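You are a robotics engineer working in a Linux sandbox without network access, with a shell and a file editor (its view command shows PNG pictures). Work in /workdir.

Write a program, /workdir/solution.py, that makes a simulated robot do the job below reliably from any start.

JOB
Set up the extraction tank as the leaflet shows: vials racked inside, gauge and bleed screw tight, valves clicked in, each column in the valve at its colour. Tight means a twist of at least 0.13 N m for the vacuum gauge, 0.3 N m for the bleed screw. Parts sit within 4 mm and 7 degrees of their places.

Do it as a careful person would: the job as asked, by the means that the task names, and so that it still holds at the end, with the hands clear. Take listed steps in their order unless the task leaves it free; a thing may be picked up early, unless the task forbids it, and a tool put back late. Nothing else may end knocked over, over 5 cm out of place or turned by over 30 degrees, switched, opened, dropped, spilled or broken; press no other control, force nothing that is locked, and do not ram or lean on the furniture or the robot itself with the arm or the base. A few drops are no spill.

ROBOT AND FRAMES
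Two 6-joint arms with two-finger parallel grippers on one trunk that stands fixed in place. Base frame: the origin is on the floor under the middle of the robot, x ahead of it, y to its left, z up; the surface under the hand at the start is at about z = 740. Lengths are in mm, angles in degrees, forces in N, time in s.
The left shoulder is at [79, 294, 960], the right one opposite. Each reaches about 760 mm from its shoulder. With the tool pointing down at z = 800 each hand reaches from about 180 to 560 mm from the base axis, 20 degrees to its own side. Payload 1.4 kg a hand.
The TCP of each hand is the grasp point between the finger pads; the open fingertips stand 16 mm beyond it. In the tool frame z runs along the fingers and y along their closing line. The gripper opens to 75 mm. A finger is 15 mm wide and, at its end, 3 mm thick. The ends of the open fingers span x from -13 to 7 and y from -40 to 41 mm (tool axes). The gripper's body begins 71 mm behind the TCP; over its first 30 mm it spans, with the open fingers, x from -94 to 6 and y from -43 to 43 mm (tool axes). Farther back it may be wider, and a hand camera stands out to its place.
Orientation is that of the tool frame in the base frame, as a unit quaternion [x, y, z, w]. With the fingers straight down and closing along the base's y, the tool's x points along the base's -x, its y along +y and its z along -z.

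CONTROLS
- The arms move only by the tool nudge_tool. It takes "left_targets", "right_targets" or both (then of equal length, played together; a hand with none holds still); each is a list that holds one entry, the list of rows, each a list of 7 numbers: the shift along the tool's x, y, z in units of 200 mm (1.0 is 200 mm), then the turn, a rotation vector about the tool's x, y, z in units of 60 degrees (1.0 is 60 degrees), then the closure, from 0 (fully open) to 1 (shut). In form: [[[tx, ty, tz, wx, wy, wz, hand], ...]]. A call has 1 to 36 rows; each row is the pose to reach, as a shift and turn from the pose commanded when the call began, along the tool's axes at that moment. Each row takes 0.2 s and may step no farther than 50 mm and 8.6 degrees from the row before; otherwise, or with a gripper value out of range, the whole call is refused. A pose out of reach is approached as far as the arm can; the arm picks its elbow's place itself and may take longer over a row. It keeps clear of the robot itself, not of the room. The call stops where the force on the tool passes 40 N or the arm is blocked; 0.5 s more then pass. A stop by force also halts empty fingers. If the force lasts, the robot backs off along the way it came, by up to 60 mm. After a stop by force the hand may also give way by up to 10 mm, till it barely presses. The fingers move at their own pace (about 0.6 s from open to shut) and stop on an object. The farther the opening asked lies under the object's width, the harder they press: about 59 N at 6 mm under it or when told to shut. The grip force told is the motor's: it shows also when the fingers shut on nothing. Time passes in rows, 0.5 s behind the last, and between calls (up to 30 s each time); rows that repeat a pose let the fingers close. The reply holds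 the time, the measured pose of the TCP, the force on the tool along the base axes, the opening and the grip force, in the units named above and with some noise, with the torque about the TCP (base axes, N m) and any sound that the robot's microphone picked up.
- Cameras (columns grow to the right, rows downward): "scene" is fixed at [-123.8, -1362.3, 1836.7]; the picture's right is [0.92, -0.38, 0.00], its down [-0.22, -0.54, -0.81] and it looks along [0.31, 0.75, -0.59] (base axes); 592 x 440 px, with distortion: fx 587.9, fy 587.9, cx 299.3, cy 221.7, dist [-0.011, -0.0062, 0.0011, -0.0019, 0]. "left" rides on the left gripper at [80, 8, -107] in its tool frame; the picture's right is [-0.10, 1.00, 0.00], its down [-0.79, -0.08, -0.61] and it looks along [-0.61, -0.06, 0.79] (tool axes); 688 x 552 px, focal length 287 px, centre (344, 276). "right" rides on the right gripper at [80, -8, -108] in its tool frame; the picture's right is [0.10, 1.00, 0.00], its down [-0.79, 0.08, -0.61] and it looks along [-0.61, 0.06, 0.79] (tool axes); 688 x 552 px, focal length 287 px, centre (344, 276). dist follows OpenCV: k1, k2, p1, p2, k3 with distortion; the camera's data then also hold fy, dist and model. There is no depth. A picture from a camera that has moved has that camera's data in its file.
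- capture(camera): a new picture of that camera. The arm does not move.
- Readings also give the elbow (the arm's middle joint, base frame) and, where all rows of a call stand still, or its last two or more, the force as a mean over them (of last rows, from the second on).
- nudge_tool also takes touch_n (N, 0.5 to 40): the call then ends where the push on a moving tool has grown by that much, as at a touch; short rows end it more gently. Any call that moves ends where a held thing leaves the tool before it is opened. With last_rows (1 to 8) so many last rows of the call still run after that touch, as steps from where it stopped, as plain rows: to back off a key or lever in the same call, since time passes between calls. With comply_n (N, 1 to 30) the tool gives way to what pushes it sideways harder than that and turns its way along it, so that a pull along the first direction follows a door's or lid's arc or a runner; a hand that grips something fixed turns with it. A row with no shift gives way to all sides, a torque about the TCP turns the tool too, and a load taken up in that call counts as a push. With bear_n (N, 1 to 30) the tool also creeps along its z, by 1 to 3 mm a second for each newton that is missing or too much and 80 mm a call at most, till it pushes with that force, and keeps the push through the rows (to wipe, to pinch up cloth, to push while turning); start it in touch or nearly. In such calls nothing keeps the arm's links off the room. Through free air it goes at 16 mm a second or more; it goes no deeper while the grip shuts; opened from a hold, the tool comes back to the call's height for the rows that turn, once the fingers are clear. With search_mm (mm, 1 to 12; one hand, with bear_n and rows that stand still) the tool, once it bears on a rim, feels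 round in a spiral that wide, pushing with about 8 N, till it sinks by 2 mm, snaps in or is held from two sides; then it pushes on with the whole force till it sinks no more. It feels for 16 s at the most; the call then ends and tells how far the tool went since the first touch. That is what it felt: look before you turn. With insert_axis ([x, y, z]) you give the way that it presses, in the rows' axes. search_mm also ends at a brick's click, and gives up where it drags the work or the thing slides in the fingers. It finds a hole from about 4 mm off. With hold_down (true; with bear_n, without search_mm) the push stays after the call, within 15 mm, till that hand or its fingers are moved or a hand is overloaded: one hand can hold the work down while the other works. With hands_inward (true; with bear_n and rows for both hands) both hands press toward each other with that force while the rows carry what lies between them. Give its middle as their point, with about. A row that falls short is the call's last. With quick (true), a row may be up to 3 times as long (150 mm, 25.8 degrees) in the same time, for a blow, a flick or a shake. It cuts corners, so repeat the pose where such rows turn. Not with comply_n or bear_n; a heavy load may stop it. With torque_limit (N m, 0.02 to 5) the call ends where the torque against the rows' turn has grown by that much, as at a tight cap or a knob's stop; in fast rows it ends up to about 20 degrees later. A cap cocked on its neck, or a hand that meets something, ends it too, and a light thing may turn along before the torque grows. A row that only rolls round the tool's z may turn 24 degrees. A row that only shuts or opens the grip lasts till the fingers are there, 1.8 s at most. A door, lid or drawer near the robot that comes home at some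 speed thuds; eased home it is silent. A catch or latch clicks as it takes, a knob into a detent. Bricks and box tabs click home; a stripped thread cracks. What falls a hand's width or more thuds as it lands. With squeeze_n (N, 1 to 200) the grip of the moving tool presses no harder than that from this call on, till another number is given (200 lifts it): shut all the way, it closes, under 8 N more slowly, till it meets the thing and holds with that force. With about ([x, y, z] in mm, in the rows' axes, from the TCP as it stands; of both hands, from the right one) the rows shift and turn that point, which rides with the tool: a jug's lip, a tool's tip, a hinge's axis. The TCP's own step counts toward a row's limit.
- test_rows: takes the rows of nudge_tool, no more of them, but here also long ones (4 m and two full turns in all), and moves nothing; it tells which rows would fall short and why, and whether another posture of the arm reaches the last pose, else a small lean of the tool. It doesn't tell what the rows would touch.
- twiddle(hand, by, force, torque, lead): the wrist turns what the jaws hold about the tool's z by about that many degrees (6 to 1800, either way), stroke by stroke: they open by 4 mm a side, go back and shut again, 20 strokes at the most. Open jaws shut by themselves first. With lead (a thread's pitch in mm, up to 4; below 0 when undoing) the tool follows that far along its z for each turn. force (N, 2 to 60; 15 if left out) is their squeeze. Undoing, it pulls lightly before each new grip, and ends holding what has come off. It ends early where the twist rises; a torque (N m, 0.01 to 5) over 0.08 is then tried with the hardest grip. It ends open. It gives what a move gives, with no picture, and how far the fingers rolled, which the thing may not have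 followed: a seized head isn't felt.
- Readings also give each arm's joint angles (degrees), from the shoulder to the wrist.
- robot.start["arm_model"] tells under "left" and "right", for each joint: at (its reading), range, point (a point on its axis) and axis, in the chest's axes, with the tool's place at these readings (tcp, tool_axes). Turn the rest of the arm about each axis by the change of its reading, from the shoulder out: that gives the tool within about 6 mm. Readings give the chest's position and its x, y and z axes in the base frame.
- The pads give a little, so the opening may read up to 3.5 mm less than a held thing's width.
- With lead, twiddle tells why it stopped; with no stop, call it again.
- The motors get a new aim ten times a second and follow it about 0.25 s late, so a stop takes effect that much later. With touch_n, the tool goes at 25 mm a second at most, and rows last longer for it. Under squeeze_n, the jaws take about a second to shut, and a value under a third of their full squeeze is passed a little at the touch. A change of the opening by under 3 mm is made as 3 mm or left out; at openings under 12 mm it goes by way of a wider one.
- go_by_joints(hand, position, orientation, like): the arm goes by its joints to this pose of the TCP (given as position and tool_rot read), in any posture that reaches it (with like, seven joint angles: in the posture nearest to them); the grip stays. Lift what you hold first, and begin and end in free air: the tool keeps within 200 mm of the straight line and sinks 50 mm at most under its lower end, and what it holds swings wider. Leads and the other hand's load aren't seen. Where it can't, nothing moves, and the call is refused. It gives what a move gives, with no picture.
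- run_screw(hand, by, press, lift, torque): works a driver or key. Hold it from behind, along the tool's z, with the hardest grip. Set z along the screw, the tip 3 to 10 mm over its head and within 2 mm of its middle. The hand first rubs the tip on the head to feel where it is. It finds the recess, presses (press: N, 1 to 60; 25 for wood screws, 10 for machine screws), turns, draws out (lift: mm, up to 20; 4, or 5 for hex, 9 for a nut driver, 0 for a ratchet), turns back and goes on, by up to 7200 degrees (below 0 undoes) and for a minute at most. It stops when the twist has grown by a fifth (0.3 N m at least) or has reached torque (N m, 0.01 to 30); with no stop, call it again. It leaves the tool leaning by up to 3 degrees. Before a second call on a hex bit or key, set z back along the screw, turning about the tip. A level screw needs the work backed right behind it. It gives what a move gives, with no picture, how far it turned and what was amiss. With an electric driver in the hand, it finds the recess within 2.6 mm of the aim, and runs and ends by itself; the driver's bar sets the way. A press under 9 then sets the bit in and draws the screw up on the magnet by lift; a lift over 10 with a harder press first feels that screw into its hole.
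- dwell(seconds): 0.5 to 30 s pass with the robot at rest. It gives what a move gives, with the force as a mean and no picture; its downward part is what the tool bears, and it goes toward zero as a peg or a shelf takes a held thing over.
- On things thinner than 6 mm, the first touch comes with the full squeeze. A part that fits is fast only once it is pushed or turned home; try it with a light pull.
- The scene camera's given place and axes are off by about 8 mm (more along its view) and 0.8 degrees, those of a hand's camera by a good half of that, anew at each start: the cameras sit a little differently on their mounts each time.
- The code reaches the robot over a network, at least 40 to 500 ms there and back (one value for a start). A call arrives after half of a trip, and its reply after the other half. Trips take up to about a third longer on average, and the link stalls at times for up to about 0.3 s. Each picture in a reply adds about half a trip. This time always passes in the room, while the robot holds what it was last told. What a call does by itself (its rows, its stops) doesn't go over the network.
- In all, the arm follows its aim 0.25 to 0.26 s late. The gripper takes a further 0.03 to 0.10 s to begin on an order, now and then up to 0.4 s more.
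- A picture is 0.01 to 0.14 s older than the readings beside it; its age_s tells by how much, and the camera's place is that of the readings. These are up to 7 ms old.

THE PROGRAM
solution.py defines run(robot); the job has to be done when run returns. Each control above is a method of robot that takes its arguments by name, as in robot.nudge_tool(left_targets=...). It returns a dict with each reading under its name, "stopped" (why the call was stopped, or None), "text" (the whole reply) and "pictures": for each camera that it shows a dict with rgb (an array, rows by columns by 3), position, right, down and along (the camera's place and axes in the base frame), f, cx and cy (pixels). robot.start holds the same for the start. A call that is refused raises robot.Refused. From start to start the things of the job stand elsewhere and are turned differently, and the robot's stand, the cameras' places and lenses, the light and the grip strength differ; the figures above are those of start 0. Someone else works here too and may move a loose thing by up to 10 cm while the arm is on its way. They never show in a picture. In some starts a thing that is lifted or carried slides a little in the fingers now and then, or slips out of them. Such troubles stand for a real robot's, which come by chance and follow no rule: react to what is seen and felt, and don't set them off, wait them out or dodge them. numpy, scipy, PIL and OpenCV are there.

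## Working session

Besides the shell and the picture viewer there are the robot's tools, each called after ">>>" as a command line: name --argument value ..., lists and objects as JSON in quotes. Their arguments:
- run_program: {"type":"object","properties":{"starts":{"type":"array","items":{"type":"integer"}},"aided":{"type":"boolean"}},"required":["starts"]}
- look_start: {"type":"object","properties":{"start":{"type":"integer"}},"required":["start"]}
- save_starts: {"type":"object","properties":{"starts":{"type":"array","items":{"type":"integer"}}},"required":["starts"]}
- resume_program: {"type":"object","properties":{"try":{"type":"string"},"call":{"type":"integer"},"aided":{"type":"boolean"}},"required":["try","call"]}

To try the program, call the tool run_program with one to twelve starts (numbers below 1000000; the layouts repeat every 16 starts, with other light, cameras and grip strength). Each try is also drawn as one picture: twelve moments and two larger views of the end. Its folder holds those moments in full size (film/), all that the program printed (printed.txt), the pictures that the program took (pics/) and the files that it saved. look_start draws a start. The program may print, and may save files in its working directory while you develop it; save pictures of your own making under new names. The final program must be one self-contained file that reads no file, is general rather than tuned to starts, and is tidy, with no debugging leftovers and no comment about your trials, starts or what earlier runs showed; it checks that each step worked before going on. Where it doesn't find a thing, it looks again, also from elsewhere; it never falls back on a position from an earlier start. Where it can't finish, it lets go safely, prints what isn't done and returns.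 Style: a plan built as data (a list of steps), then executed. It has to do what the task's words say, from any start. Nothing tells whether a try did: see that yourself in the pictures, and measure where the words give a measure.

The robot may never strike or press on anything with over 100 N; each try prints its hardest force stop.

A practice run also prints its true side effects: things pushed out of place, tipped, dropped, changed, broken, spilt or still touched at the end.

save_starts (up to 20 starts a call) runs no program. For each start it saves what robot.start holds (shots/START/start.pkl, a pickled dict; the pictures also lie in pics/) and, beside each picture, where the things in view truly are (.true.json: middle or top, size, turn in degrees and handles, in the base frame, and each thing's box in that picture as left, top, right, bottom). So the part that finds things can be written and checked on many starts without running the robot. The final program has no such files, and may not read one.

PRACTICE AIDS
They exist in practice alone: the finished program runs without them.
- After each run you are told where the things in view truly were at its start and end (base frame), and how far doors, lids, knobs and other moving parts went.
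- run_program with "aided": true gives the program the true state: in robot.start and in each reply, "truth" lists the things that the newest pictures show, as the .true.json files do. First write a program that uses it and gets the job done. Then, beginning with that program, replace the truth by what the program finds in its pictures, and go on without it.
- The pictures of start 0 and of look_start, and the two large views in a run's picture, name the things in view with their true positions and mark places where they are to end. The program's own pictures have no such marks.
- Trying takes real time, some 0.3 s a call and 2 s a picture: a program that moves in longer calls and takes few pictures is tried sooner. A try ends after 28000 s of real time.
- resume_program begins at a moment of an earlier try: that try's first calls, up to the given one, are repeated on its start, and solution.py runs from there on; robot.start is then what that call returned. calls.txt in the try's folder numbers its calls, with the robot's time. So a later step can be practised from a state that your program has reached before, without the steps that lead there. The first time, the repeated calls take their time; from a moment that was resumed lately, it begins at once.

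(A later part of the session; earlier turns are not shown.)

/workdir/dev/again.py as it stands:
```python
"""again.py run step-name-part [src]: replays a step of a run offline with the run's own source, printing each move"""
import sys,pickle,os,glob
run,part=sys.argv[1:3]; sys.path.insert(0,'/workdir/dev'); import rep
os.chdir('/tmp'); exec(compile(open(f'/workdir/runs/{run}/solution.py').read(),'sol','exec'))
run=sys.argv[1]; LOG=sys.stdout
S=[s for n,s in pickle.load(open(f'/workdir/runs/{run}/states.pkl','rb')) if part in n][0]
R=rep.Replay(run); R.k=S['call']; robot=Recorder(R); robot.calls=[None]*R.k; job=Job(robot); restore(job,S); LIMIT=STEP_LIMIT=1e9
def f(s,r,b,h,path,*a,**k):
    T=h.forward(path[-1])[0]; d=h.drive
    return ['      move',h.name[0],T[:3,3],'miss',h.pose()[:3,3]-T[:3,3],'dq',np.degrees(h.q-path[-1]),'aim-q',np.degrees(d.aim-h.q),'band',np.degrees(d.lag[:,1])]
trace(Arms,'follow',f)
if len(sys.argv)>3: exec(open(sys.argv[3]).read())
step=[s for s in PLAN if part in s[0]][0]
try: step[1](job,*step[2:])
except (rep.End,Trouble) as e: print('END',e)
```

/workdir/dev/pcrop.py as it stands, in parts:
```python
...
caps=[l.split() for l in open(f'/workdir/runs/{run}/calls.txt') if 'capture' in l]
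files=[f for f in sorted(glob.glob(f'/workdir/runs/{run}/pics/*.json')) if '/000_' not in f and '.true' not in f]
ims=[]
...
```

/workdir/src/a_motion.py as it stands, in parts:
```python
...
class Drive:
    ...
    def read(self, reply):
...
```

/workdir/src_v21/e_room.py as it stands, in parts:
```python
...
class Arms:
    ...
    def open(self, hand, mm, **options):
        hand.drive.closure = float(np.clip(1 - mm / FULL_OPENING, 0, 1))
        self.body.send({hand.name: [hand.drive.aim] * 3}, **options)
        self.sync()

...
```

View /workdir/v/a.png

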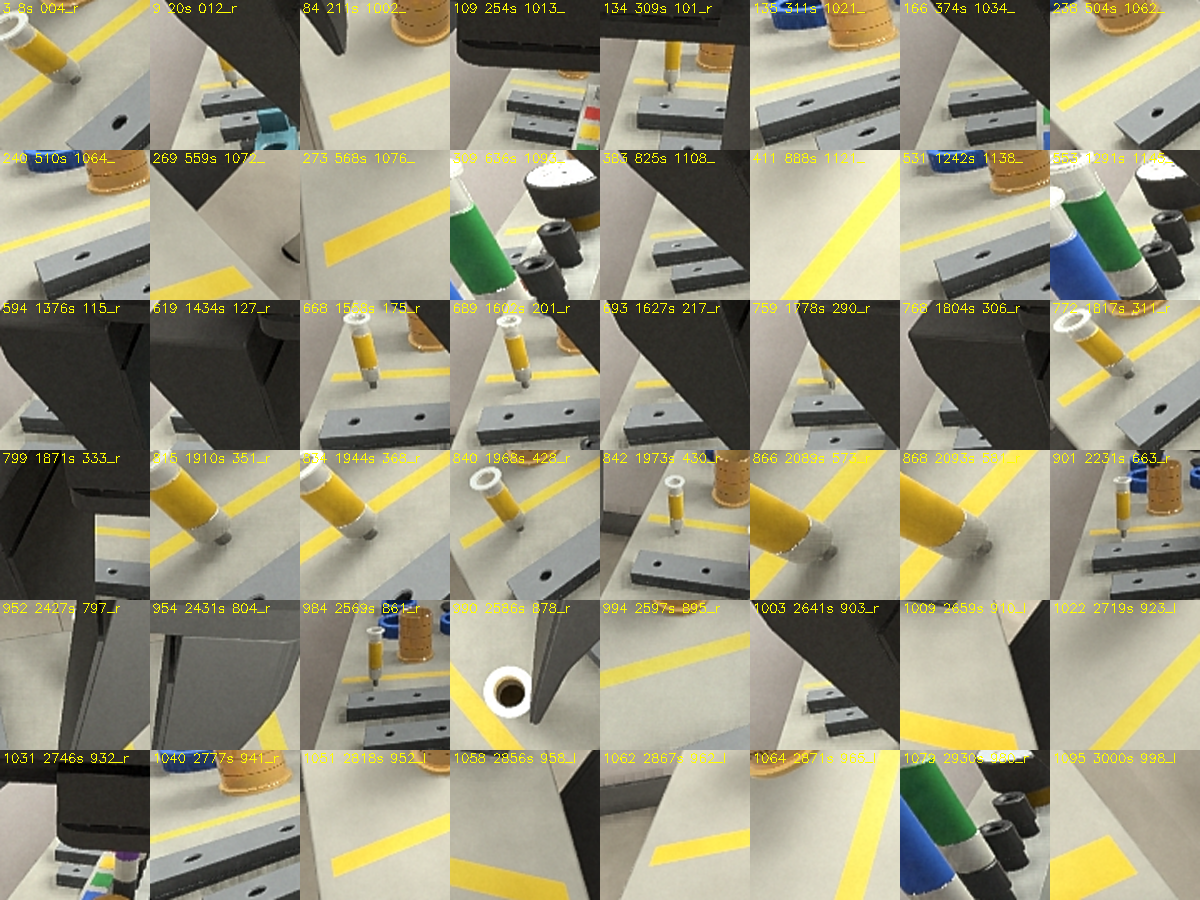

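```bash
cd /workdir; python - <<'E'
s=open('dev/pcrop.py').read()
s=s.replace("files=[f for f in sorted(glob.glob(f'/workdir/runs/{run}/pics/*.json')) if","files=[f for f in sorted(glob.glob(f'/workdir/runs/{run}/pics/*.json'),key=lambda f:int(f.split('/')[-1].split('_')[0])) if")
open('dev/pcrop.py','w').write(s)
E
python dev/pcrop.py 022_start80 299,201,775 600 760 80;  ls runs/022_start80/pics | grep png | sort -n | awk -F_ '$1>820 && $1<930' | tr '\n' ' '; sed -n '860,900p' runs/022_start80/calls.txt | tr '\n' ';'
```

```text
271 271 4
824_left.png 830_left.png 832_left.png 834_right.png 843_left.png 847_left.png 849_left.png 857_left.png 859_left.png 861_right.png 870_left.png 874_left.png 878_right.png 893_right.png 895_right.png 897_right.png 899_right.png 901_right.png 903_right.png 905_right.png 907_right.png 910_left.png 913_left.png 915_left.png 917_left.png 919_left.png 921_left.png 923_left.png 925_left.png 928_right.png 860 2054.7 s nudge_tool;861 2055.2 s capture;862 2080.9 s nudge_tool;863 2084.5 s nudge_tool;864 2084.9 s capture;865 2089.2 s nudge_tool;866 2089.7 s capture;867 2092.8 s nudge_tool;868 2093.2 s capture;869 2099.7 s nudge_tool;870 2100.2 s capture;871 2103.8 s nudge_tool;872 2104.3 s capture;873 2110.4 s nudge_tool;874 2110.8 s capture;875 2115.2 s nudge_tool;876 2115.7 s capture;877 2140.4 s nudge_tool;878 2147.5 s nudge_tool;879 2147.9 s capture;880 2153.7 s nudge_tool;881 2154.2 s capture;882 2157.7 s nudge_tool;883 2158.1 s capture;884 2164.6 s nudge_tool;885 2165.1 s capture;886 2168.8 s nudge_tool;887 2169.2 s capture;888 2174.5 s nudge_tool;889 2175.0 s capture;890 2179.2 s nudge_tool;891 2179.7 s capture;892 2202.7 s nudge_tool;893 2203.1 s capture;894 2209.1 s nudge_tool;895 2209.6 s capture;896 2212.8 s nudge_tool;897 2213.2 s capture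;898 2227.3 s nudge_tool;899 2227.7 s capture;900 2230.8 s nudge_tool;
```

```bash
cd /workdir; python dev/pcrop.py 022_start80 299,201,775 640 860 110; paste <(grep capture runs/022_start80/calls.txt) <(ls runs/022_start80/pics | grep png | grep -v ^000 | sort -n) | awk '$1>700 && $1<790 {printf "%s %s %s; ", $1,$2,$5}'
```

```text
271 271 13
703 1650.9 763_left.png; 705 1658.1 765_right.png; 716 1679.4 776_left.png; 720 1685.6 780_left.png; 724 1701.3 784_right.png; 734 1717.8 795_right.png; 736 1726.7 797_right.png; 743 1738.3 804_right.png; 745 1744.5 806_right.png; 747 1753.8 808_left.png; 755 1771.8 816_right.png; 759 1778.5 820_right.png; 763 1796.7 824_left.png; 768 1804.8 830_left.png; 770 1811.1 832_left.png; 772 1817.2 834_right.png; 781 1834.4 843_left.png; 785 1840.6 847_left.png; 787 1846.9 849_left.png; 
```

View /workdir/v/a.png

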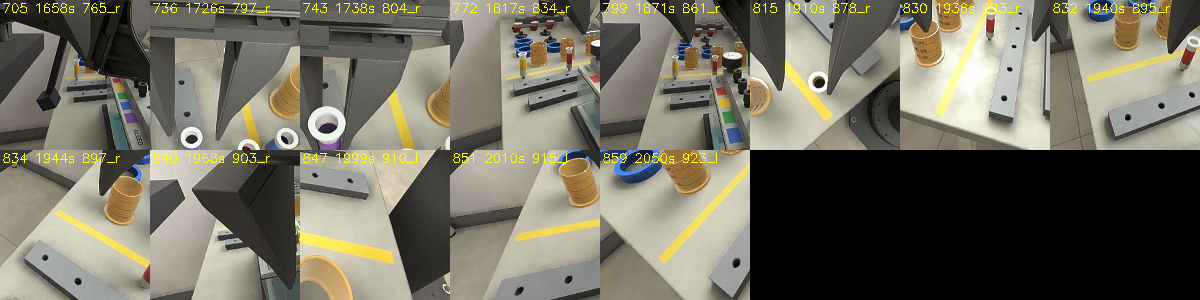

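```bash
cd /workdir; sed -n '812,832p' runs/022_start80/calls.txt | tr '\n' ';'; cat runs/022_start80/pics/878_right.json; python - <<'E'
import cv2,numpy as np
a=cv2.imread('/workdir/runs/022_start80/pics/878_right.png')[::-1,::-1]; b=cv2.imread('/workdir/runs/022_start80/pics/893_right.png')[::-1,::-1]
cv2.imwrite('/workdir/v/b.png',np.hstack([a,b]))
E
python dev/pcrop.py 022_start89 284,337,775 700 1000 110
```

```text
812 1894.8 s capture;813 1902.5 s nudge_tool;814 1910.5 s nudge_tool;815 1910.9 s capture;816 1912.8 s nudge_tool;817 1914.1 s nudge_tool;818 1915.3 s nudge_tool;819 1916.6 s nudge_tool;820 1917.9 s nudge_tool;821 1919.2 s nudge_tool;822 1920.6 s nudge_tool;823 1922.8 s nudge_tool;824 1923.9 s nudge_tool;825 1926.4 s nudge_tool;826 1927.8 s nudge_tool;827 1929.5 s nudge_tool;828 1931.7 s nudge_tool;829 1935.5 s nudge_tool;830 1936.0 s capture;831 1939.6 s nudge_tool;832 1940.0 s capture;{"position": [286.3, 205.3, 1007.4], "right": [0.6647, 0.7409, 0.0969], "down": [0.7348, -0.6717, 0.0946], "along": [0.1351, 0.0084, -0.9907], "f": 287.0, "cx": 344.0, "cy": 276.0, "age_s": 0.044}305 305 20
```

View /workdir/v/b.png

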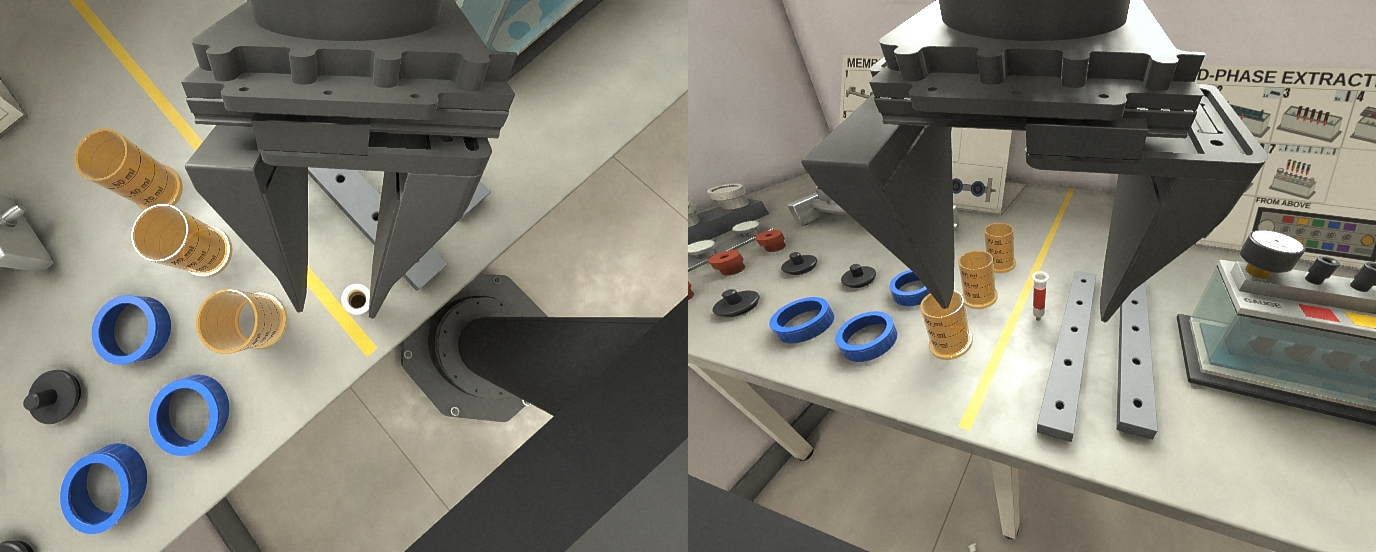

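View /workdir/v/a.png

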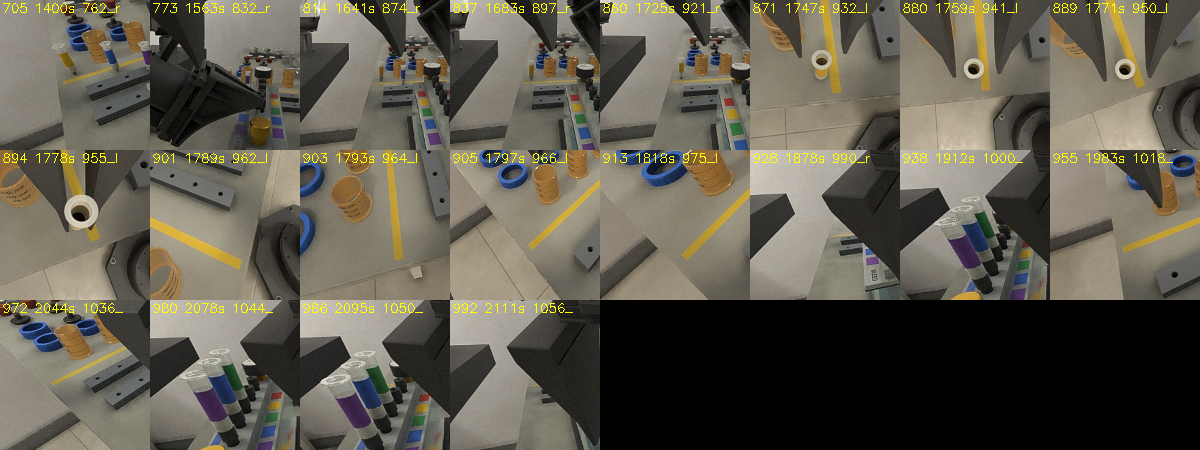

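```bash
cd /workdir; cat src/e_room.py; dev/build.sh dev/head.py
```

```text
# ---------------------------------------------------------------- keeping clear

AMPLE = 20.0                                      # more clearance than this is of no interest
WRIST_MOTOR = [0, 25, 50, 72]                     # how far the middle of it stands out along the fifth axis
LIFT = np.radians([0, -6, 0, 3, 0, 0])            # a change of posture that raises the hand
ROAM = np.radians([9, 6, 12, 14, 12, 18])         # how far a detour strays at each bend


class Room:
    """What one hand, and what it carries, has to keep clear of."""

    def __init__(self, belief, hand, without=(), alone=False):
        self.hand, self.area = hand, belief.area
        self.floor = min([BENCH] + [apply(thing.pose(), thing.shape.extremes)[:, 2].min() for thing in without])
        solids = [(thing.shape, thing.pose()) for thing in belief.known() if thing not in without and thing.root() is not hand]
        solids.append((TRUNK, np.eye(4)))
        self.solids = [(shape, inverse(T)) for shape, T in solids]
        self.boxes = np.array([np.sort(apply(T, shape.extremes), 0)[[0, -1]] for shape, T in solids])
        other = belief.other(hand)
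        T, joints, axes = other.state()
        links = [spaced(a, b, 40) for a, b in zip(joints[1:4], joints[2:5])] + [joints[4] + 20 * other.side * axes[4]]
        self.balls = np.vstack(links + [apply(T, [[-44, 0, -150], [-50, -25, -80], [-50, 25, -80], [0, 0, -25], [50, 0, -115]])])
        if alone:
            self.balls = self.balls[:0]

    def distance(self, points, margins=0.0):
        """The least distance of some points from the surroundings, less their margins."""
        margins, points = np.broadcast_to(margins, len(points)), np.ascontiguousarray(points.T)
        low, high, height = points.min(1), points.max(1), points[2] - self.floor
        least = min(AMPLE, (height - margins).min() + 2)
        if self.area is None:
            least = min(least, height.min() - 120)
        else:
            # Whatever stands around the job's own parts is taken to rise steeply.
            (_, right), (back, left) = self.area
            beyond = np.maximum(points[0] - back, np.maximum(points[1] - left, right - points[1])) - 20
            least = min(least, (np.maximum((height - 2.4 * beyond) / 2.6, height - 240) - margins)[beyond > 0].min(initial=AMPLE))
        apart = np.linalg.norm(np.maximum(np.maximum(self.boxes[:, 0] - high, low - self.boxes[:, 1]), 0), axis=1) - margins.max()
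        for k in np.argsort(apart):
            if apart[k] > max(least, 0):
                break
            shape, into = self.solids[k]
            local = into[:3, :3] @ points + into[:3, 3:]
            near = (np.abs(local - shape.centre[:, None]) < (shape.half + max(least, 0) + margins.max())[:, None]).all(0)
            if near.any():
                least = min(least, (shape.distance(local[:, near].T) - margins[near]).min())
        for ball in self.balls[np.linalg.norm(self.balls - np.clip(self.balls, low, high), axis=1) < 65 + AMPLE]:
            least = min(least, np.linalg.norm(points - ball[:, None], axis=0).min() - 65)
        return least

    def clearance(self, T, opening):
        """Of the hand at a frame; the farther from the fingertips, the more room is asked for."""
        cloud = gripper(round(opening), self.hand.side).cloud
        return self.distance(apply(T, cloud), 0.045 * (np.linalg.norm(cloud, axis=1) + 10))

    def arm_room(self, q, opening):
        """Of the forearm and the wrist at a posture, and of the hand from the robot's body."""
        T, joints, axes = self.hand.forward(q)
        wrist = apply(T, self.hand.chain.wrist)
        motor = wrist + np.outer(WRIST_MOTOR, self.hand.side * axes[4])
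        links = np.vstack([spaced(joints[2], joints[3], 30), spaced(joints[3], wrist, 20), motor])
        return min(self.distance(links, 46.0), self.hand.trunk_room(q, opening) - 11)

    def passage(self, q, opening):
        """Of the hand, its forearm and its load at a posture."""
        T = self.hand.forward(q)[0]
        least = min(self.clearance(T, opening), self.arm_room(q, opening))
        held = self.hand.held
        return least if held is None else min(least, self.distance(apply(T @ held.local, held.shape.cloud)))

    def course(self, postures, mm=14.0):
        """Postures a short way apart along straight joint moves."""
        out = []
        for a, b in zip(postures, postures[1:]):
            way, degrees = gap(self.hand.chain.forward(a)[0], self.hand.chain.forward(b)[0])
            count = int(max(way, 2.2 * degrees, 3 * np.degrees(np.abs(b - a).max())) / mm) + 1
            out += [a + (b - a) * (k + 1) / count for k in range(count)]
        return out

    def route(self, start, goal, opening, least_lift=0):
        """Postures to pass on a clear way between two others: with the arm raised as far as is needed, or else by a detour."""
        hand, random = self.hand, np.random.default_rng(least_lift)
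        ends = [(hand.chain.forward(q)[0][:3, 3], self.passage(q, opening)) for q in (start, goal)]

        def is_clear(postures, wanted):
            course = self.course(postures)
            return all(hand.leeway(q) > 0 for q in postures if q is not start and q is not goal) and all(
                self.passage(q, opening) > min(wanted, *(least - 1.5 + wanted / 100 * norm(hand.chain.forward(q)[0][:3, 3] - p)
                                                         for p, least in ends))
                for q in (course[k] for k in random.permutation(len(course))))

        for lifts in sorted(product(range(least_lift, 5), repeat=2), key=sum):
            vias = [q + lift * LIFT for q, lift in zip((start, goal), lifts) if lift]
            if is_clear([start, *vias, goal], 15):
                return [*vias, goal]
        trees = [[start]], [[goal]]
        for k in range(1500):
            wanted, tree, facing = max(15 - k / 50, 4), trees[k % 2], trees[1 - k % 2]
            branch = tree[random.integers(len(tree)) if k % 4 < 2 else 0]
            q = branch[-1] + random.uniform(0.1, 1.2) * (random.uniform(0, 4) * LIFT + random.normal(size=6) * ROAM)
            if is_clear([branch[-1], q], wanted):
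                tree.append(branch + [q])
                nearest = min(facing, key=lambda other: norm(other[-1] - q) + 0.2 * len(other))
                if is_clear([q, nearest[-1]], wanted):
                    return (tree[-1] + nearest[::-1])[::1 - 2 * (k % 2)][1:]
        raise Trouble("there is no clear way for the %s hand" % hand.name)


# ---------------------------------------------------------------- moving the hands

class Arms:
    """Moves the hands by what is believed of them."""

    def __init__(self, body, belief):
        self.body, self.belief = body, belief

    def sync(self):
        self.belief.advance(self.body.readings())

    def follow(self, hand, path, wrenches=None, **options):
        done = self.body.follow({hand.name: path}, wrenches and {hand.name: wrenches}, **options)
        self.sync()
        return done

    def open(self, hand, mm, **options):
        hand.drive.closure = float(np.clip(1 - mm / FULL_OPENING, 0, 1))
        self.body.send({hand.name: [hand.drive.aim] * 3}, **options)
        self.sync()

    def check_hold(self, hand):
        if hand.held is not None and not hand.holds():
            raise Trouble("the %s has slipped out" % hand.held.name)

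    def travel(self, hand, goal, opening=None):
        """Goes to a posture by a clear way; by a higher one if it is stopped."""
        if opening is not None:
            hand.drive.closure = 1 - opening / FULL_OPENING
        self.sync()
        for least_lift in range(3):
            room = Room(self.belief, hand)
            course = np.array([hand.q] + room.course([hand.q] + room.route(hand.q, goal, max(hand.opening, opening or 0), least_lift)))
            count = int(0.55 * len(course)) + 2
            along = (1 - np.cos(np.linspace(0, np.pi, count + 1)[1:])) / 2 * (len(course) - 1)
            done = self.follow(hand, list(np.array([np.interp(along, np.arange(len(course)), joint) for joint in course.T]).T))
            self.check_hold(hand)
            if done:
                return
        raise Trouble("the %s arm was stopped on its way" % hand.name)

    def rise(self, hand, mm):
        """Lifts a hand straight up, as far as it gets."""
        start = hand.pose()
        path = [hand.solve(shifted(start, z * UP)) for z in np.linspace(0, mm, int(abs(mm) / 9) + 2)[1:]]
        path = [q for q in path if q is not None]
        if path:
            self.follow(hand, path)

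    def relax(self, hand):
        self.follow(hand, [hand.q] * 2, slop=0)

    def rest_posture(self, hand):
        return hand.solve(tool([270, 440 * hand.side, 1000], 30 * hand.side, 10))

    def park(self, hand):
        self.sync()
        if np.abs(hand.q - self.rest_posture(hand)).max() > 0.15:
            self.travel(hand, self.rest_posture(hand))

    def straight(self, hand, goal, mm=12.0, start=None):
        """Postures along a straight line to a frame."""
        start = hand.pose() if start is None else start
        way, degrees = gap(start, goal)
        count = int(max(way, 2.5 * degrees) / mm) + 1
        path = [hand.solve(blend(start, goal, (k + 1) / count)) for k in range(count)]
        if path[-1] is None:
            raise Trouble("the %s hand can't reach that far" % hand.name)
        return [q for q in path if q is not None]
3028 solution.py
```

>>> run_program --starts '[80,89,92,143]' --aided true

```text
start 80: the program ran to its end; ended at 2468 s after 1046 calls; force stops 0; side effects: none; picture: runs/023_start80/film.png
truly, at the start (base frame, mm): vacuum tank middle [592.0, -125.0, 788.0], turned -94.0 degrees; vial rack middle [350.0, -142.0, 775.0], turned -93.0 degrees; tank lid middle [470.0, -125.0, 758.0], turned -93.0 degrees; collection vial middle [338.0, -340.0, 778.0], turned -90.0 degrees; extraction column middle [411.0, 189.0, 775.0], turned -176.0 degrees; collection vial middle [386.0, -340.0, 778.0], turned -90.0 degrees; extraction column middle [299.0, 201.0, 775.0], turned 143.0 degrees; collection vial middle [434.0, -340.0, 778.0], turned -90.0 degrees; extraction column middle [609.0, 93.0, 775.0], turned -32.0 degrees; collection vial middle [482.0, -339.0, 778.0], turned -90.0 degrees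; extraction column middle [407.0, 228.0, 775.0], turned 77.0 degrees; collection vial middle [530.0, -339.0, 778.0], turned -90.0 degrees; extraction column middle [392.0, 139.0, 781.0], turned -89.0 degrees; vacuum gauge middle [487.0, -488.0, 756.0], turned -168.0 degrees; bleed screw middle [508.0, -401.0, 753.0], turned 106.0 degrees; flow valve middle [279.0, -4.0, 747.0], turned 172.0 degrees
truly, at the end (base frame, mm): vacuum tank middle [415.0, -116.0, 788.0], turned -90.0 degrees; vial rack middle [416.0, -114.0, 791.0], turned -90.0 degrees; tank lid middle [416.0, -116.0, 848.0], turned -90.0 degrees; extraction column middle [416.0, -47.0, 903.0], turned 155.0 degrees; extraction column middle [416.0, -81.0, 903.0], turned 65.0 degrees; extraction column middle [416.0, -115.0, 903.0], turned -60.0 degrees; collection vial middle [416.0, -149.0, 793.0], turned 0.0 degrees; extraction column middle [416.0, -150.0, 903.0], turned 34.0 degrees; collection vial middle [416.0, -182.0, 793.0], turned 0.0 degrees; extraction column middle [416.0, -184.0, 903.0], turned -150.0 degrees; vacuum gauge middle [416.0, -4.0, 873.0], turned -122.0 degrees; bleed screw middle [416.0, -228.0, 870.0], turned 137.0 degrees; flow valve middle [416.0, -150.0, 862.0], turned -165.0 degrees; flow valve middle [416.0, -47.0, 862.0], turned -149.0 degrees; flow valve middle [416.0, -184.0, 862.0], turned -123.0 degrees; flow valve middle [416.0, -82.0, 862.0], turned -105.0 degrees
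clock 2468 pics 203 cpu 203

start 89: the program ran to its end; ended at 2040 s after 1037 calls; force stops 0; side effects: none; picture: runs/023_start89/film.png
truly, at the start (base frame, mm): vacuum tank middle [601.0, -31.0, 788.0], turned 87.0 degrees; vial rack middle [315.0, -55.0, 775.0], turned -96.0 degrees; tank lid middle [443.0, -41.0, 758.0], turned -85.0 degrees; collection vial middle [325.0, -222.0, 778.0], turned -91.0 degrees; extraction column middle [596.0, 247.0, 775.0], turned 106.0 degrees; collection vial middle [373.0, -223.0, 778.0], turned -91.0 degrees; extraction column middle [284.0, 337.0, 775.0], turned 13.0 degrees; collection vial middle [421.0, -224.0, 778.0], turned -91.0 degrees; extraction column middle [558.0, 303.0, 775.0], turned -159.0 degrees; collection vial middle [469.0, -225.0, 778.0], turned -91.0 degrees; extraction column middle [357.0, 298.0, 775.0], turned -167.0 degrees; collection vial middle [517.0, -226.0, 778.0], turned -91.0 degrees; extraction column middle [415.0, 242.0, 781.0], turned -90.0 degrees; vacuum gauge middle [433.0, -341.0, 756.0], turned 176.0 degrees; bleed screw middle [552.0, -344.0, 753.0], turned 66.0 degrees; flow valve middle [277.0, 165.0, 747.0], turned -99.0 degrees
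truly, at the end (base frame, mm): vacuum tank middle [412.0, -47.0, 788.0], turned 90.0 degrees; vial rack middle [412.0, -46.0, 791.0], turned -90.0 degrees; tank lid middle [413.0, -47.0, 848.0], turned -90.0 degrees; extraction column middle [412.0, 20.0, 903.0], turned 75.0 degrees; extraction column middle [413.0, -13.0, 903.0], turned 90.0 degrees; extraction column middle [413.0, -47.0, 903.0], turned 156.0 degrees; extraction column middle [412.0, -81.0, 903.0], turned 148.0 degrees; extraction column middle [413.0, -115.0, 903.0], turned -120.0 degrees; vacuum gauge middle [413.0, 65.0, 873.0], turned -139.0 degrees; bleed screw middle [412.0, -159.0, 870.0], turned 95.0 degrees; flow valve middle [413.0, 21.0, 862.0], turned -180.0 degrees; flow valve middle [413.0, -13.0, 862.0], turned -146.0 degrees; flow valve middle [413.0, -47.0, 862.0], turned -148.0 degrees; flow valve middle [413.0, -81.0, 862.0], turned -149.0 degrees; flow valve middle [413.0, -115.0, 862.0], turned -164.0 degrees; hose coupling middle [322.0, -420.0, 746.0], turned -90.0 degrees
Trying again, since there is no room for the hand at the valve.
Trying again, since the fingers don't get round the yellow column.
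Trying again, since the fingers don't get round the yellow column.
clock 2040 pics 192 cpu 210

start 92: the program ran to its end; ended at 1814 s after 925 calls; force stops 0; side effects: none; picture: runs/023_start92/film.png
truly, at the start (base frame, mm): vacuum tank middle [578.0, -113.0, 788.0], turned -101.0 degrees; vial rack middle [309.0, -111.0, 775.0], turned -91.0 degrees; tank lid middle [434.0, -149.0, 758.0], turned -86.0 degrees; collection vial middle [324.0, -333.0, 778.0], turned -90.0 degrees; extraction column middle [488.0, 127.0, 781.0], turned -93.0 degrees; collection vial middle [372.0, -333.0, 778.0], turned -90.0 degrees; extraction column middle [400.0, 210.0, 775.0], turned 13.0 degrees; collection vial middle [420.0, -333.0, 778.0], turned -90.0 degrees; extraction column middle [614.0, 67.0, 775.0], turned -155.0 degrees; collection vial middle [468.0, -333.0, 778.0], turned -90.0 degrees; extraction column middle [392.0, 132.0, 781.0], turned -93.0 degrees; collection vial middle [516.0, -333.0, 778.0], turned -90.0 degrees; extraction column middle [495.0, 222.0, 775.0], turned 36.0 degrees; vacuum gauge middle [372.0, -463.0, 756.0], turned 173.0 degrees; bleed screw middle [472.0, -399.0, 753.0], turned -170.0 degrees; flow valve middle [321.0, 43.0, 747.0], turned 73.0 degrees
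truly, at the end (base frame, mm): vacuum tank middle [413.0, -140.0, 788.0], turned -90.0 degrees; vial rack middle [411.0, -139.0, 791.0], turned -90.0 degrees; tank lid middle [414.0, -139.0, 848.0], turned -90.0 degrees; collection vial middle [411.0, -207.0, 793.0], turned 14.0 degrees; extraction column middle [415.0, -71.0, 903.0], turned -127.0 degrees; collection vial middle [411.0, -173.0, 793.0], turned -76.0 degrees; extraction column middle [414.0, -106.0, 903.0], turned -16.0 degrees; collection vial middle [411.0, -139.0, 793.0], turned -60.0 degrees; extraction column middle [414.0, -139.0, 903.0], turned 174.0 degrees; extraction column middle [414.0, -173.0, 903.0], turned -167.0 degrees; extraction column middle [414.0, -207.0, 903.0], turned -24.0 degrees; vacuum gauge middle [414.0, -27.0, 873.0], turned 60.0 degrees; bleed screw middle [413.0, -251.0, 870.0], turned -153.0 degrees; flow valve middle [414.0, -105.0, 862.0], turned -59.0 degrees; flow valve middle [414.0, -139.0, 862.0], turned -150.0 degrees; flow valve middle [414.0, -71.0, 862.0], turned -45.0 degrees
Trying again, since the gauge has slipped out.
Trying again, since there is no room for the hand at the valve.
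clock 1814 pics 172 cpu 205

start 143: the program ran to its end; ended at 1802 s after 930 calls; force stops 0; side effects: none; picture: runs/023_start143/film.png
truly, at the start (base frame, mm): vacuum tank middle [617.0, -74.0, 788.0], turned -92.0 degrees; vial rack middle [357.0, -67.0, 775.0], turned -90.0 degrees; tank lid middle [494.0, -91.0, 758.0], turned 96.0 degrees; collection vial middle [362.0, -283.0, 778.0], turned -84.0 degrees; extraction column middle [622.0, 235.0, 775.0], turned -155.0 degrees; collection vial middle [409.0, -278.0, 778.0], turned -84.0 degrees; extraction column middle [356.0, 255.0, 775.0], turned -30.0 degrees; collection vial middle [457.0, -273.0, 778.0], turned -84.0 degrees; extraction column middle [530.0, 145.0, 760.0], turned -21.0 degrees; collection vial middle [505.0, -268.0, 778.0], turned -84.0 degrees; extraction column middle [541.0, 248.0, 775.0], turned -79.0 degrees; collection vial middle [553.0, -263.0, 778.0], turned -84.0 degrees; extraction column middle [465.0, 192.0, 781.0], turned -90.0 degrees; vacuum gauge middle [354.0, -352.0, 756.0], turned -74.0 degrees; bleed screw middle [461.0, -398.0, 753.0], turned -82.0 degrees; flow valve middle [385.0, 153.0, 747.0], turned 147.0 degrees
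truly, at the end (base frame, mm): vacuum tank middle [421.0, -80.0, 788.0], turned -90.0 degrees; vial rack middle [420.0, -78.0, 791.0], turned -90.0 degrees; tank lid middle [421.0, -80.0, 848.0], turned 89.0 degrees; extraction column middle [421.0, -149.0, 903.0], turned 162.0 degrees; extraction column middle [421.0, -115.0, 903.0], turned -75.0 degrees; extraction column middle [421.0, -81.0, 903.0], turned -41.0 degrees; extraction column middle [421.0, -46.0, 903.0], turned -139.0 degrees; collection vial middle [419.0, -146.0, 793.0], turned -84.0 degrees; extraction column middle [421.0, -13.0, 903.0], turned 74.0 degrees; vacuum gauge middle [419.0, -192.0, 873.0], turned -60.0 degrees; bleed screw middle [422.0, 32.0, 870.0], turned -20.0 degrees; flow valve middle [421.0, -80.0, 862.0], turned 152.0 degrees; flow valve middle [420.0, -114.0, 862.0], turned 164.0 degrees; flow valve middle [421.0, -12.0, 862.0], turned -123.0 degrees; flow valve middle [421.0, -46.0, 862.0], turned -135.0 degrees; flow valve middle [420.0, -148.0, 862.0], turned -164.0 degrees
clock 1802 pics 176 cpu 193
```

```bash
cd /workdir; for s in 80 89; do echo == $s; awk '/STEP column 4/,/STEP column 5/' runs/023_start$s/log.txt | cut -c1-200; done; export OPENBLAS_NUM_THREADS=1; timeout 300 python dev/again.py 023_start89 "column 4" 2>&1 | cut -c1-220 | head -60
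```

```text
== 80
 959  2220 STEP column 4 in its valve
 959  2220  plan yellow [287.6 200.6 774.9] axis [ 0. -0.  1.] right a-15 w15 [ 0.  0. 32.] cost 2.9   0.7s
 962  2237   look r rac0.35 yel0.02
 962  2237   relocate yellow
 968  2249   not shown yellow [287.6 200.6 774.9] [0.06, 0.24, 0.25]
 968  2249   not shown yellow [287.6 200.6 774.9] [0.06, 0.24, 0.25]
 976  2281   found yellow [248.9 191.1 746.8]
 976  2281   RELOCATED yellow [287.6 200.6 774.9] -> [248.9 191.1 746.8] axis [-0.8 -0.6  0. ]  None
 976  2281   MOVED yellow
 976  2281  NOT PUT yellow [-129.8  296.7 -123.3] lean 88.4
 976  2281  plan yellow [248.9 191.1 746.8] axis [-0.8 -0.6  0. ] right a-38 w15 [ 4.3  0.  34.3] cost 13.6   9.4s
 980  2309   look r 
 991  2326   straddle (252 186 753 y60 p51) err [1.3 1.5 3. ] open 26
 992  2328   grasp 14.6/14.8
 994  2330   look r yel1.00 shift [ 4.2  0.7 -2. ] 6.6deg
 997  2341   look r yel0.97 shift [ 3.5  0.1 -0.7] 1.9deg
 997  2341   carry (397 -76 919 y-210 p-35) open 14.6 [ 2.5  0.5 23. ] lean 1.7
 999  2349   look l yel0.89 shift [-3.2 -0.9  1. ] 2.1deg
1000  2357   side look [ 2.5  0.5 23. ] -> [-0.   2.4 19.1] lean 0.7
1003  2362    lower [-0.6 -0.   9.9] -> [-0.2  0.9  0.2] F [ 0.3 -0.7  1.4]
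1004  2362   look r yel1.00 shift [ 1.   0.  -0.9] 0.3deg
1004  2362   entered [0.7 0.2 1.9] lean 0.3 
1008  2369   look r 
1008  2369  put yellow [ 0.  -0.   1.9] lean 0.0
1008  2369 STEP column 5 in its valve
== 89
 943  1872 STEP column 4 in its valve
 943  1872  plan yellow [279.3 339.1 774.8] axis [0. 0. 1.] left a-15 w15 [ 0.  0. 32.] cost 2.5   0.6s
 945  1878   look l 
 952  1889 PRINT Trying again, since the fingers don't get round the yellow column.
 952  1889  plan yellow [279.  338.9 774.8] axis [0. 0. 1.] left a-30 w15 [ 0.  0. 45.] cost 2.7   0.6s
 954  1891   look l 
 961  1900 PRINT Trying again, since the fingers don't get round the yellow column.
 961  1900  plan yellow [278.7 338.8 774.8] axis [0. 0. 1.] left a-30 w15 [ 0.  0. 32.] cost 2.9   0.7s
 963  1902   look l 
 965  1906   straddle (281 338 778 y-15 p-30) err [-1.7  0.7  0.2] open 32
 966  1908   grasp 15.4/14.8
 968  1910   look l yel0.92 shift [ 1.7 -0.  -1.2] 0.3deg
 970  1916   look l yel0.93 shift [ 0.7  0.1 -1.2] 0.1deg
 970  1916   carry (401 -16 928 y59 p-31) open 15.4 [-6.  -4.2 24.7] lean 0.9
 972  1921   look r yel0.97 shift [-1.1  0.6  3.4] 3.9deg
 973  1926   side look [-6.  -4.2 24.7] -> [-6.3 -4.9 21.4] lean 5.0
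 980  1936    lower [-0.2  0.1 14.8] -> [-0.3 -0.4  0.8] F [-0.2  0.1  0.8]
 981  1936   look l yel1.00 shift [ 1.   0.2 -4.4] 4.1deg
 981  1936   NOT ENTERED [-0.1  0.6  5.2] lean 4.4 
 984  1938   look l yel0.97 shift [ 0.1 -0.1 -0.2] 0.2deg
 990  1947    lower [ 0.3  0.7 11.4] -> [0.6 0.8 2.9] F [ 1.1 -0.3  2.7]
 991  1949     push 5 [0.7 1.7 1.7] F [ 1.1 -0.5  7.8] lean 0.1
 993  1950   look l yel0.96 shift [ 0.1 -0.  -0. ] 0.0deg
 993  1950   entered [0.1 0.7 3.5] lean 0.7 
 997  1956   look l 
 997  1956  put yellow [ 0.  -0.   3.5] lean 0.0
 997  1956 STEP column 5 in its valve
 943     0  plan yellow [279.3 339.1 774.8] axis [0. 0. 1.] left a-15 w15 [ 0.  0. 32.] cost 2.5   0.6s
 944  1878       move l [279.9 339.4 855.6] miss [3.1 2.9 4.4] dq [ 0.5 -0.2 -1.   0.8  1.6  0.1] aim-q [-0.9 -1.8  1.2 -0.5 -0.6 -0.1] band [0.4 1.  0.4 0.6 0.5 0.2]
 945  1878   look l 
 946  1880       move l [279.7 339.1 833.8] miss [-0.1  0.5 -1.7] dq [-0.1  0.4 -0.  -0.2  0.  -0.1] aim-q [-0.8 -0.3  1.2 -1.5 -1.5  0.4] band [0.4 0.9 0.4 0.6 0.5 0.2]
 947  1882       move l [279.6 339.1 778.8] miss [-0.9 -0.5 11.4] dq [-0.1 -2.  -0.3  2.3 -0.2  0.2] aim-q [ 0.   1.7  1.5 -3.8 -1.3  0.3] band [0.4 0.9 0.4 0.6 0.5 0.2]
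 948  1883       move l [280.6 339.4 770.8] miss [-2.3  1.2 18.8] dq [ 0.  -3.2 -0.4  3.8  0.6  0.2] aim-q [-0.1  2.9  1.6 -5.3 -1.2 -0.2] band [0.4 0.9 0.4 0.6 0.5 0.2]
 949  1884       move l [279.7 339.1 833.8] miss [-0.2 -0.2  1.1] dq [ 0.1 -0.3  0.1  0.1  0.1 -0. ] aim-q [-0.1 -1.8  0.3 -0.5 -1.6  0. ] band [0.4 0.9 0.5 0.5 0.5 0.2]
 950  1886       move l [279.7 339.1 778.8] miss [-1.   2.2 11.5] dq [-0.5 -2.1 -0.2  2.2  0.  -0.3] aim-q [-0.4  2.   1.4 -3.7 -1.6  0.3] band [0.4 0.9 0.5 0.5 0.5 0.2]
 951  1887       move l [280.6 337.5 770.8] miss [-2.3  2.4 18.8] dq [-0.5 -3.3 -0.3  3.7  0.3  0.3] aim-q [ 0.3  3.3  1.5 -5.3 -1.9  0.2] band [0.4 0.9 0.5 0.5 0.5 0.2]
 952  1889       move l [279.8 339.1 833.8] miss [ 0.2 -0.  -0.2] dq [-0.1  0.  -0.  -0.1 -0.1  0.2] aim-q [-0.  -1.8  0.3 -0.4 -1.5 -0.2] band [0.4 0.9 0.5 0.5 0.5 0.2]
 952  1889 PRINT Trying again, since the fingers don't get round the yellow column.
Trying again, since the fingers don't get round the yellow column.
 952  1889  plan yellow [279.  338.9 774.8] axis [0. 0. 1.] left a-30 w15 [ 0.  0. 45.] cost 2.7   0.6s
 953  1891       move l [281.6 339.1 855.8] miss [-0.6  1.1 -1.5] dq [-0.3 -0.   0.3 -0.4 -0.1 -0.3] aim-q [ 0.2 -0.1 -0.1 -0.  -0.5  0.5] band [0.4 0.9 0.5 0.5 0.5 0.2]
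 954  1891   look l 
 955  1892       move l [281.3 338.9 833.9] miss [-0.7  1.1  2.2] dq [-0.3 -0.4  0.   0.4 -0.1 -0.3] aim-q [ 0.5  0.3  0.9 -1.5 -0.4  0.9] band [0.4 0.9 0.5 0.6 0.5 0.2]
 956  1894       move l [281.2 338.9 791.4] miss [-0.8 -0.6 11.8] dq [ 0.2 -1.4 -0.4  2.4  0.3  0.7] aim-q [ 0.3  1.7  1.3 -3.8 -0.7  0.2] band [0.4 0.9 0.5 0.6 0.5 0.2]
 957  1895       move l [282.  339.3 783.2] miss [-6.1 -1.3 21.2] dq [ 0.2 -2.3 -0.3  4.7  0.3  0.7] aim-q [-0.5  2.6  1.2 -6.1 -1.6 -0.4] band [0.4 0.9 0.5 0.6 0.5 0.2]
 958  1896       move l [281.3 338.9 833.9] miss [-0.3 -0.7 -0.8] dq [ 0.1  0.   0.2 -0.2  0.1  0.7] aim-q [-0.5 -1.5 -0.2  0.  -1.5 -0.3] band [0.4 0.9 0.5 0.7 0.5 0.4]
 959  1898       move l [281.3 338.9 791.4] miss [-3.4 -1.2 12.1] dq [ 0.1 -1.5 -0.1  2.5 -0.1  0.3] aim-q [-0.5  1.7  0.8 -3.8 -1.4 -0.6] band [0.4 0.9 0.5 0.7 0.5 0.4]
 960  1899       move l [283.8 339.8 782.9] miss [-3.6 -1.1 21.1] dq [ 0.1 -2.  -1.   4.9  0.   0.3] aim-q [-0.6  2.2  0.8 -6.2 -0.5 -0.6] band [0.4 0.9 0.5 0.7 0.5 0.4]
 961  1900       move l [281.3 338.9 833.9] miss [ 0.7 -0.4  0.5] dq [ 0.   0.3 -0.5  0.5 -0.2 -0.1] aim-q [-0.5 -1.9  0.3 -0.5 -1.4 -0.2] band [0.4 0.9 0.5 0.6 0.5 0.4]
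 961  1900 PRINT Trying again, since the fingers don't get round the yellow column.
Trying again, since the fingers don't get round the yellow column.
 961  1900  plan yellow [278.7 338.8 774.8] axis [0. 0. 1.] left a-30 w15 [ 0.  0. 32.] cost 2.9   0.7s
 962  1902       move l [281.2 338.3 855.9] miss [-0.2 -1.3 -2.1] dq [ 0.2  0.4  0.1 -0.3 -0.1  0.3] aim-q [ 0.2 -2.2  1.1 -0.2 -0.2 -0.5] band [0.4 0.9 0.5 0.6 0.5 0.4]
 963  1902   look l 
 964  1904       move l [281.1 338.2 833.9] miss [-0.9  0.9  0.6] dq [ 0.1 -0.5  0.5 -0.3  0.3 -0.2] aim-q [-0.6  0.1  0.6 -1.2 -0.5 -0.4] band [0.4 1.  0.4 0.6 0.5 0.4]
 965  1906       move l [281.1 338.2 778.5] miss [-1.6  0.7  0.1] dq [-0.3 -0.2  0.4 -0.1 -0.2 -0.1] aim-q [-0.3  0.3  0.3 -1.1 -1.4  0.5] band [0.4 1.  0.4 0.6 0.5 0.4]
 965  1906   straddle (281 338 778 y-15 p-30) err [-1.7  0.7  0.2] open 32
 966  1908   grasp 15.4/14.8
 967  1910       move l [279.  338.9 814.9] miss [ 3.  -0.1 -0.6] dq [-0.   0.5 -0.8  0.2 -0.1 -0. ] aim-q [-0.3 -2.2  0.2 -0.1 -1.3  0.5] band [0.4 1.  0.3 0.6 0.5 0.4]
 968  1910   look l yel0.92 shift [ 1.7 -0.  -1.2] 0.3deg
 969  1916       move l [407.1 -11.7 927.8] miss [-5.1 -4.7  0.4] dq [ 0.6  0.2  0.   0.3 -1.  -0.2] aim-q [-0.  -0.3  0.1 -1.5 -0.3  0.6] band [0.4 1.  0.3 0.6 0.5 0.4]
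 970  1916   look l yel0.93 shift [ 0.7  0.1 -1.2] 0.1deg
 970  1916   carry (401 -16 928 y59 p-31) open 15.4 [-6.  -4.2 24.7] lean 0.9
 971  1921       move r [ 301.7 -102.7  951.1] miss [ 0.5 -0.3  4.1] dq [ 0.  -0.4 -0.4  0.5  0.3 -0. ] aim-q [ 0.7  0.6  0.6 -0.5  0.7  0.5] band [0.4 0.7 0.5 0.6 0.5 0.3]
 972  1921   look r yel0.97 shift [-1.2  0.5  3.2] 3.8deg
 973  1926       move r [ 270.3 -439.8 1000.2] miss [ 0.6  1.8 -2. ] dq [ 0.4 -0.1  0.5 -0.4  0.1  0.4] aim-q [-0.6 -0.8 -1.   1.  -0.4 -0.4] band [0.4 0.7 0.5 0.6 0.5 0.3]
 973  1926   side look [-6.  -4.2 24.7] -> [-6.  -4.8 21.4] lean 4.9
 974  1927       move l [405.  -12.6 919.9] miss [ 2.2  0.6 -3.8] dq [-0.1  0.9 -0.9  0.4  0.4 -0.2] aim-q [ 0.  -1.2  1.7 -2.   0.4  0.9] band [0.4 1.  0.5 0.6 0.5 0.4]
 975  1929       move l [404.9 -12.5 920. ] miss [-1.5 -0.4 -1.7] dq [ 0.1 -0.3  0.8 -0.7  0.   0. ] aim-q [-0.1 -0.9  0.8 -1.3 -0.5  0.8] band [0.4 1.  0.4 0.6 0.5 0.4]
 976  1930       move l [404.9 -12.5 920. ] miss [1.5 1.4 5.1] dq [-0.2 -0.3 -0.7  0.7  0.  -0.5] aim-q [-0.7 -0.7  1.7 -2.1 -0.5  0.6] band [0.4 1.  0.4 0.6 0.5 0.4]
 977  1932       move l [404.9 -12.5 920. ] miss [1.  1.1 1.7] dq [-0.2 -0.3  0.1 -0.   0.   0. ] aim-q [ 0.1 -0.7  0.9 -1.3 -0.5  0.8] band [0.4 1.1 0.4 0.6 0.5 0.4]
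 978  1933       move l [404.9 -12.5 920. ] miss [-0.3  0.1  1.9] dq [-0.  -0.3  0.1 -0.  -0.  -0.4] aim-q [ 0.1 -0.5  0.8 -1.3 -0.5  0.4] band [0.4 1.1 0.4 0.6 0.5 0.2]
 979  1934       move l [404.6 -12.5 913.1] miss [ 0.7 -0.4  2.3] dq [-0.  -0.2 -0.2  0.  -0.  -0. ] aim-q [ 0.1 -0.3  1.  -1.3 -0.5  0.5] band [0.4 1.1 0.4 0.6 0.5 0.2]
 980  1936       move l [404.6 -12.5 904.4] miss [-0.3 -0.3  3.3] dq [ 0.  -0.4  0.1  0.  -0.2 -0. ] aim-q [ 0.1 -0.1  0.8 -1.3 -0.3  0.5] band [0.4 1.1 0.4 0.6 0.5 0.2]
 980  1936    lower [ 0.   0.1 14.9] -> [-0.1 -0.4  0.8] F [-0.2  0.1  0.8]
 981  1936   look l yel0.94 shift [ 1.3 -0.2 -3.9] 4.0deg
 981  1936   NOT ENTERED [ 0.2 -0.   5. ] lean 4.5 
 982  1938       move l [404.3 -12.8 925.9] miss [-1.2  0.5 -0. ] dq [ 0.   0.  -0.   0.4 -0.  -0.1] aim-q [ 0.1 -2.7  0.  -0.6 -0.4  0.5] band [0.4 1.1 0.4 0.5 0.5 0.2]
 984  1938   look l yel0.99 shift [ 0.   0.  -0.2] 0.1deg
 985  1941       move l [406.9 -12.3 915.9] miss [1.9 0.7 2.4] dq [-0.1 -0.5  0.2 -0.5  0.3  0. ] aim-q [-0.6  0.   0.6 -1.  -0.7  0.9] band [0.4 1.2 0.4 0.4 0.5 0.2]
 986  1942       move l [406.9 -12.2 915.9] miss [ 0.9  0.1 -0.5] dq [-0.1 -0.2  0.6 -0.8 -0.2  0.1] aim-q [ 0.2  0.2  0.  -0.2 -0.5  0.8] band [0.4 1.2 0.3 0.3 0.5 0.2]
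 987  1944       move l [406.9 -12.2 915.9] miss [-0.3 -1.5 -1. ] dq [ 0.1 -0.2  0.8 -1.  -0.4  0.3] aim-q [ 0.2  0.4 -0.8  0.7  0.8  0.1] band [0.4 1.2 0.3 0.3 0.6 0.3]
 988  1945       move l [406.9 -12.2 915.9] miss [ 0.3  0.2 -1.8] dq [-0.  -0.2  0.6 -0.7  0.1  0.2] aim-q [-0.6  0.6 -1.3  1.3  0.7 -0.1] band [0.4 1.2 0.3 0.2 0.6 0.3]
 989  1946       move l [407.1 -12.1 907.2] miss [-0.1  0.2  1.6] dq [-0.  -0.2  0.   0.1 -0.  -0.1] aim-q [-0.6  0.8 -1.2  1.1  0.7 -0. ] band [0.4 1.2 0.3 0.2 0.6 0.3]
 990  1947       move l [407.1 -12.1 900.4] miss [0.3 0.4 5.2] dq [-0.2 -0.5 -0.2  0.4 -0.4  0. ] aim-q [-0.5  1.  -1.   0.8  1.1  0.5] band [0.4 1.2 0.3 0.2 0.6 0.3]
 990  1947    lower [ 0.5  0.4 11.2] -> [0.8 0.5 2.7] F [ 1.1 -0.3  2.7]
 991  1949       move l [407.5 -11.7 905.6] miss [ 0.2  0.9 -1.2] dq [-0.1  0.   0.2 -0.2  0.   0. ] aim-q [-0.5  2.1 -0.5  1.4  4.2  0.5] band [0.4 1.2 0.3 0.2 0.6 0.3]
```

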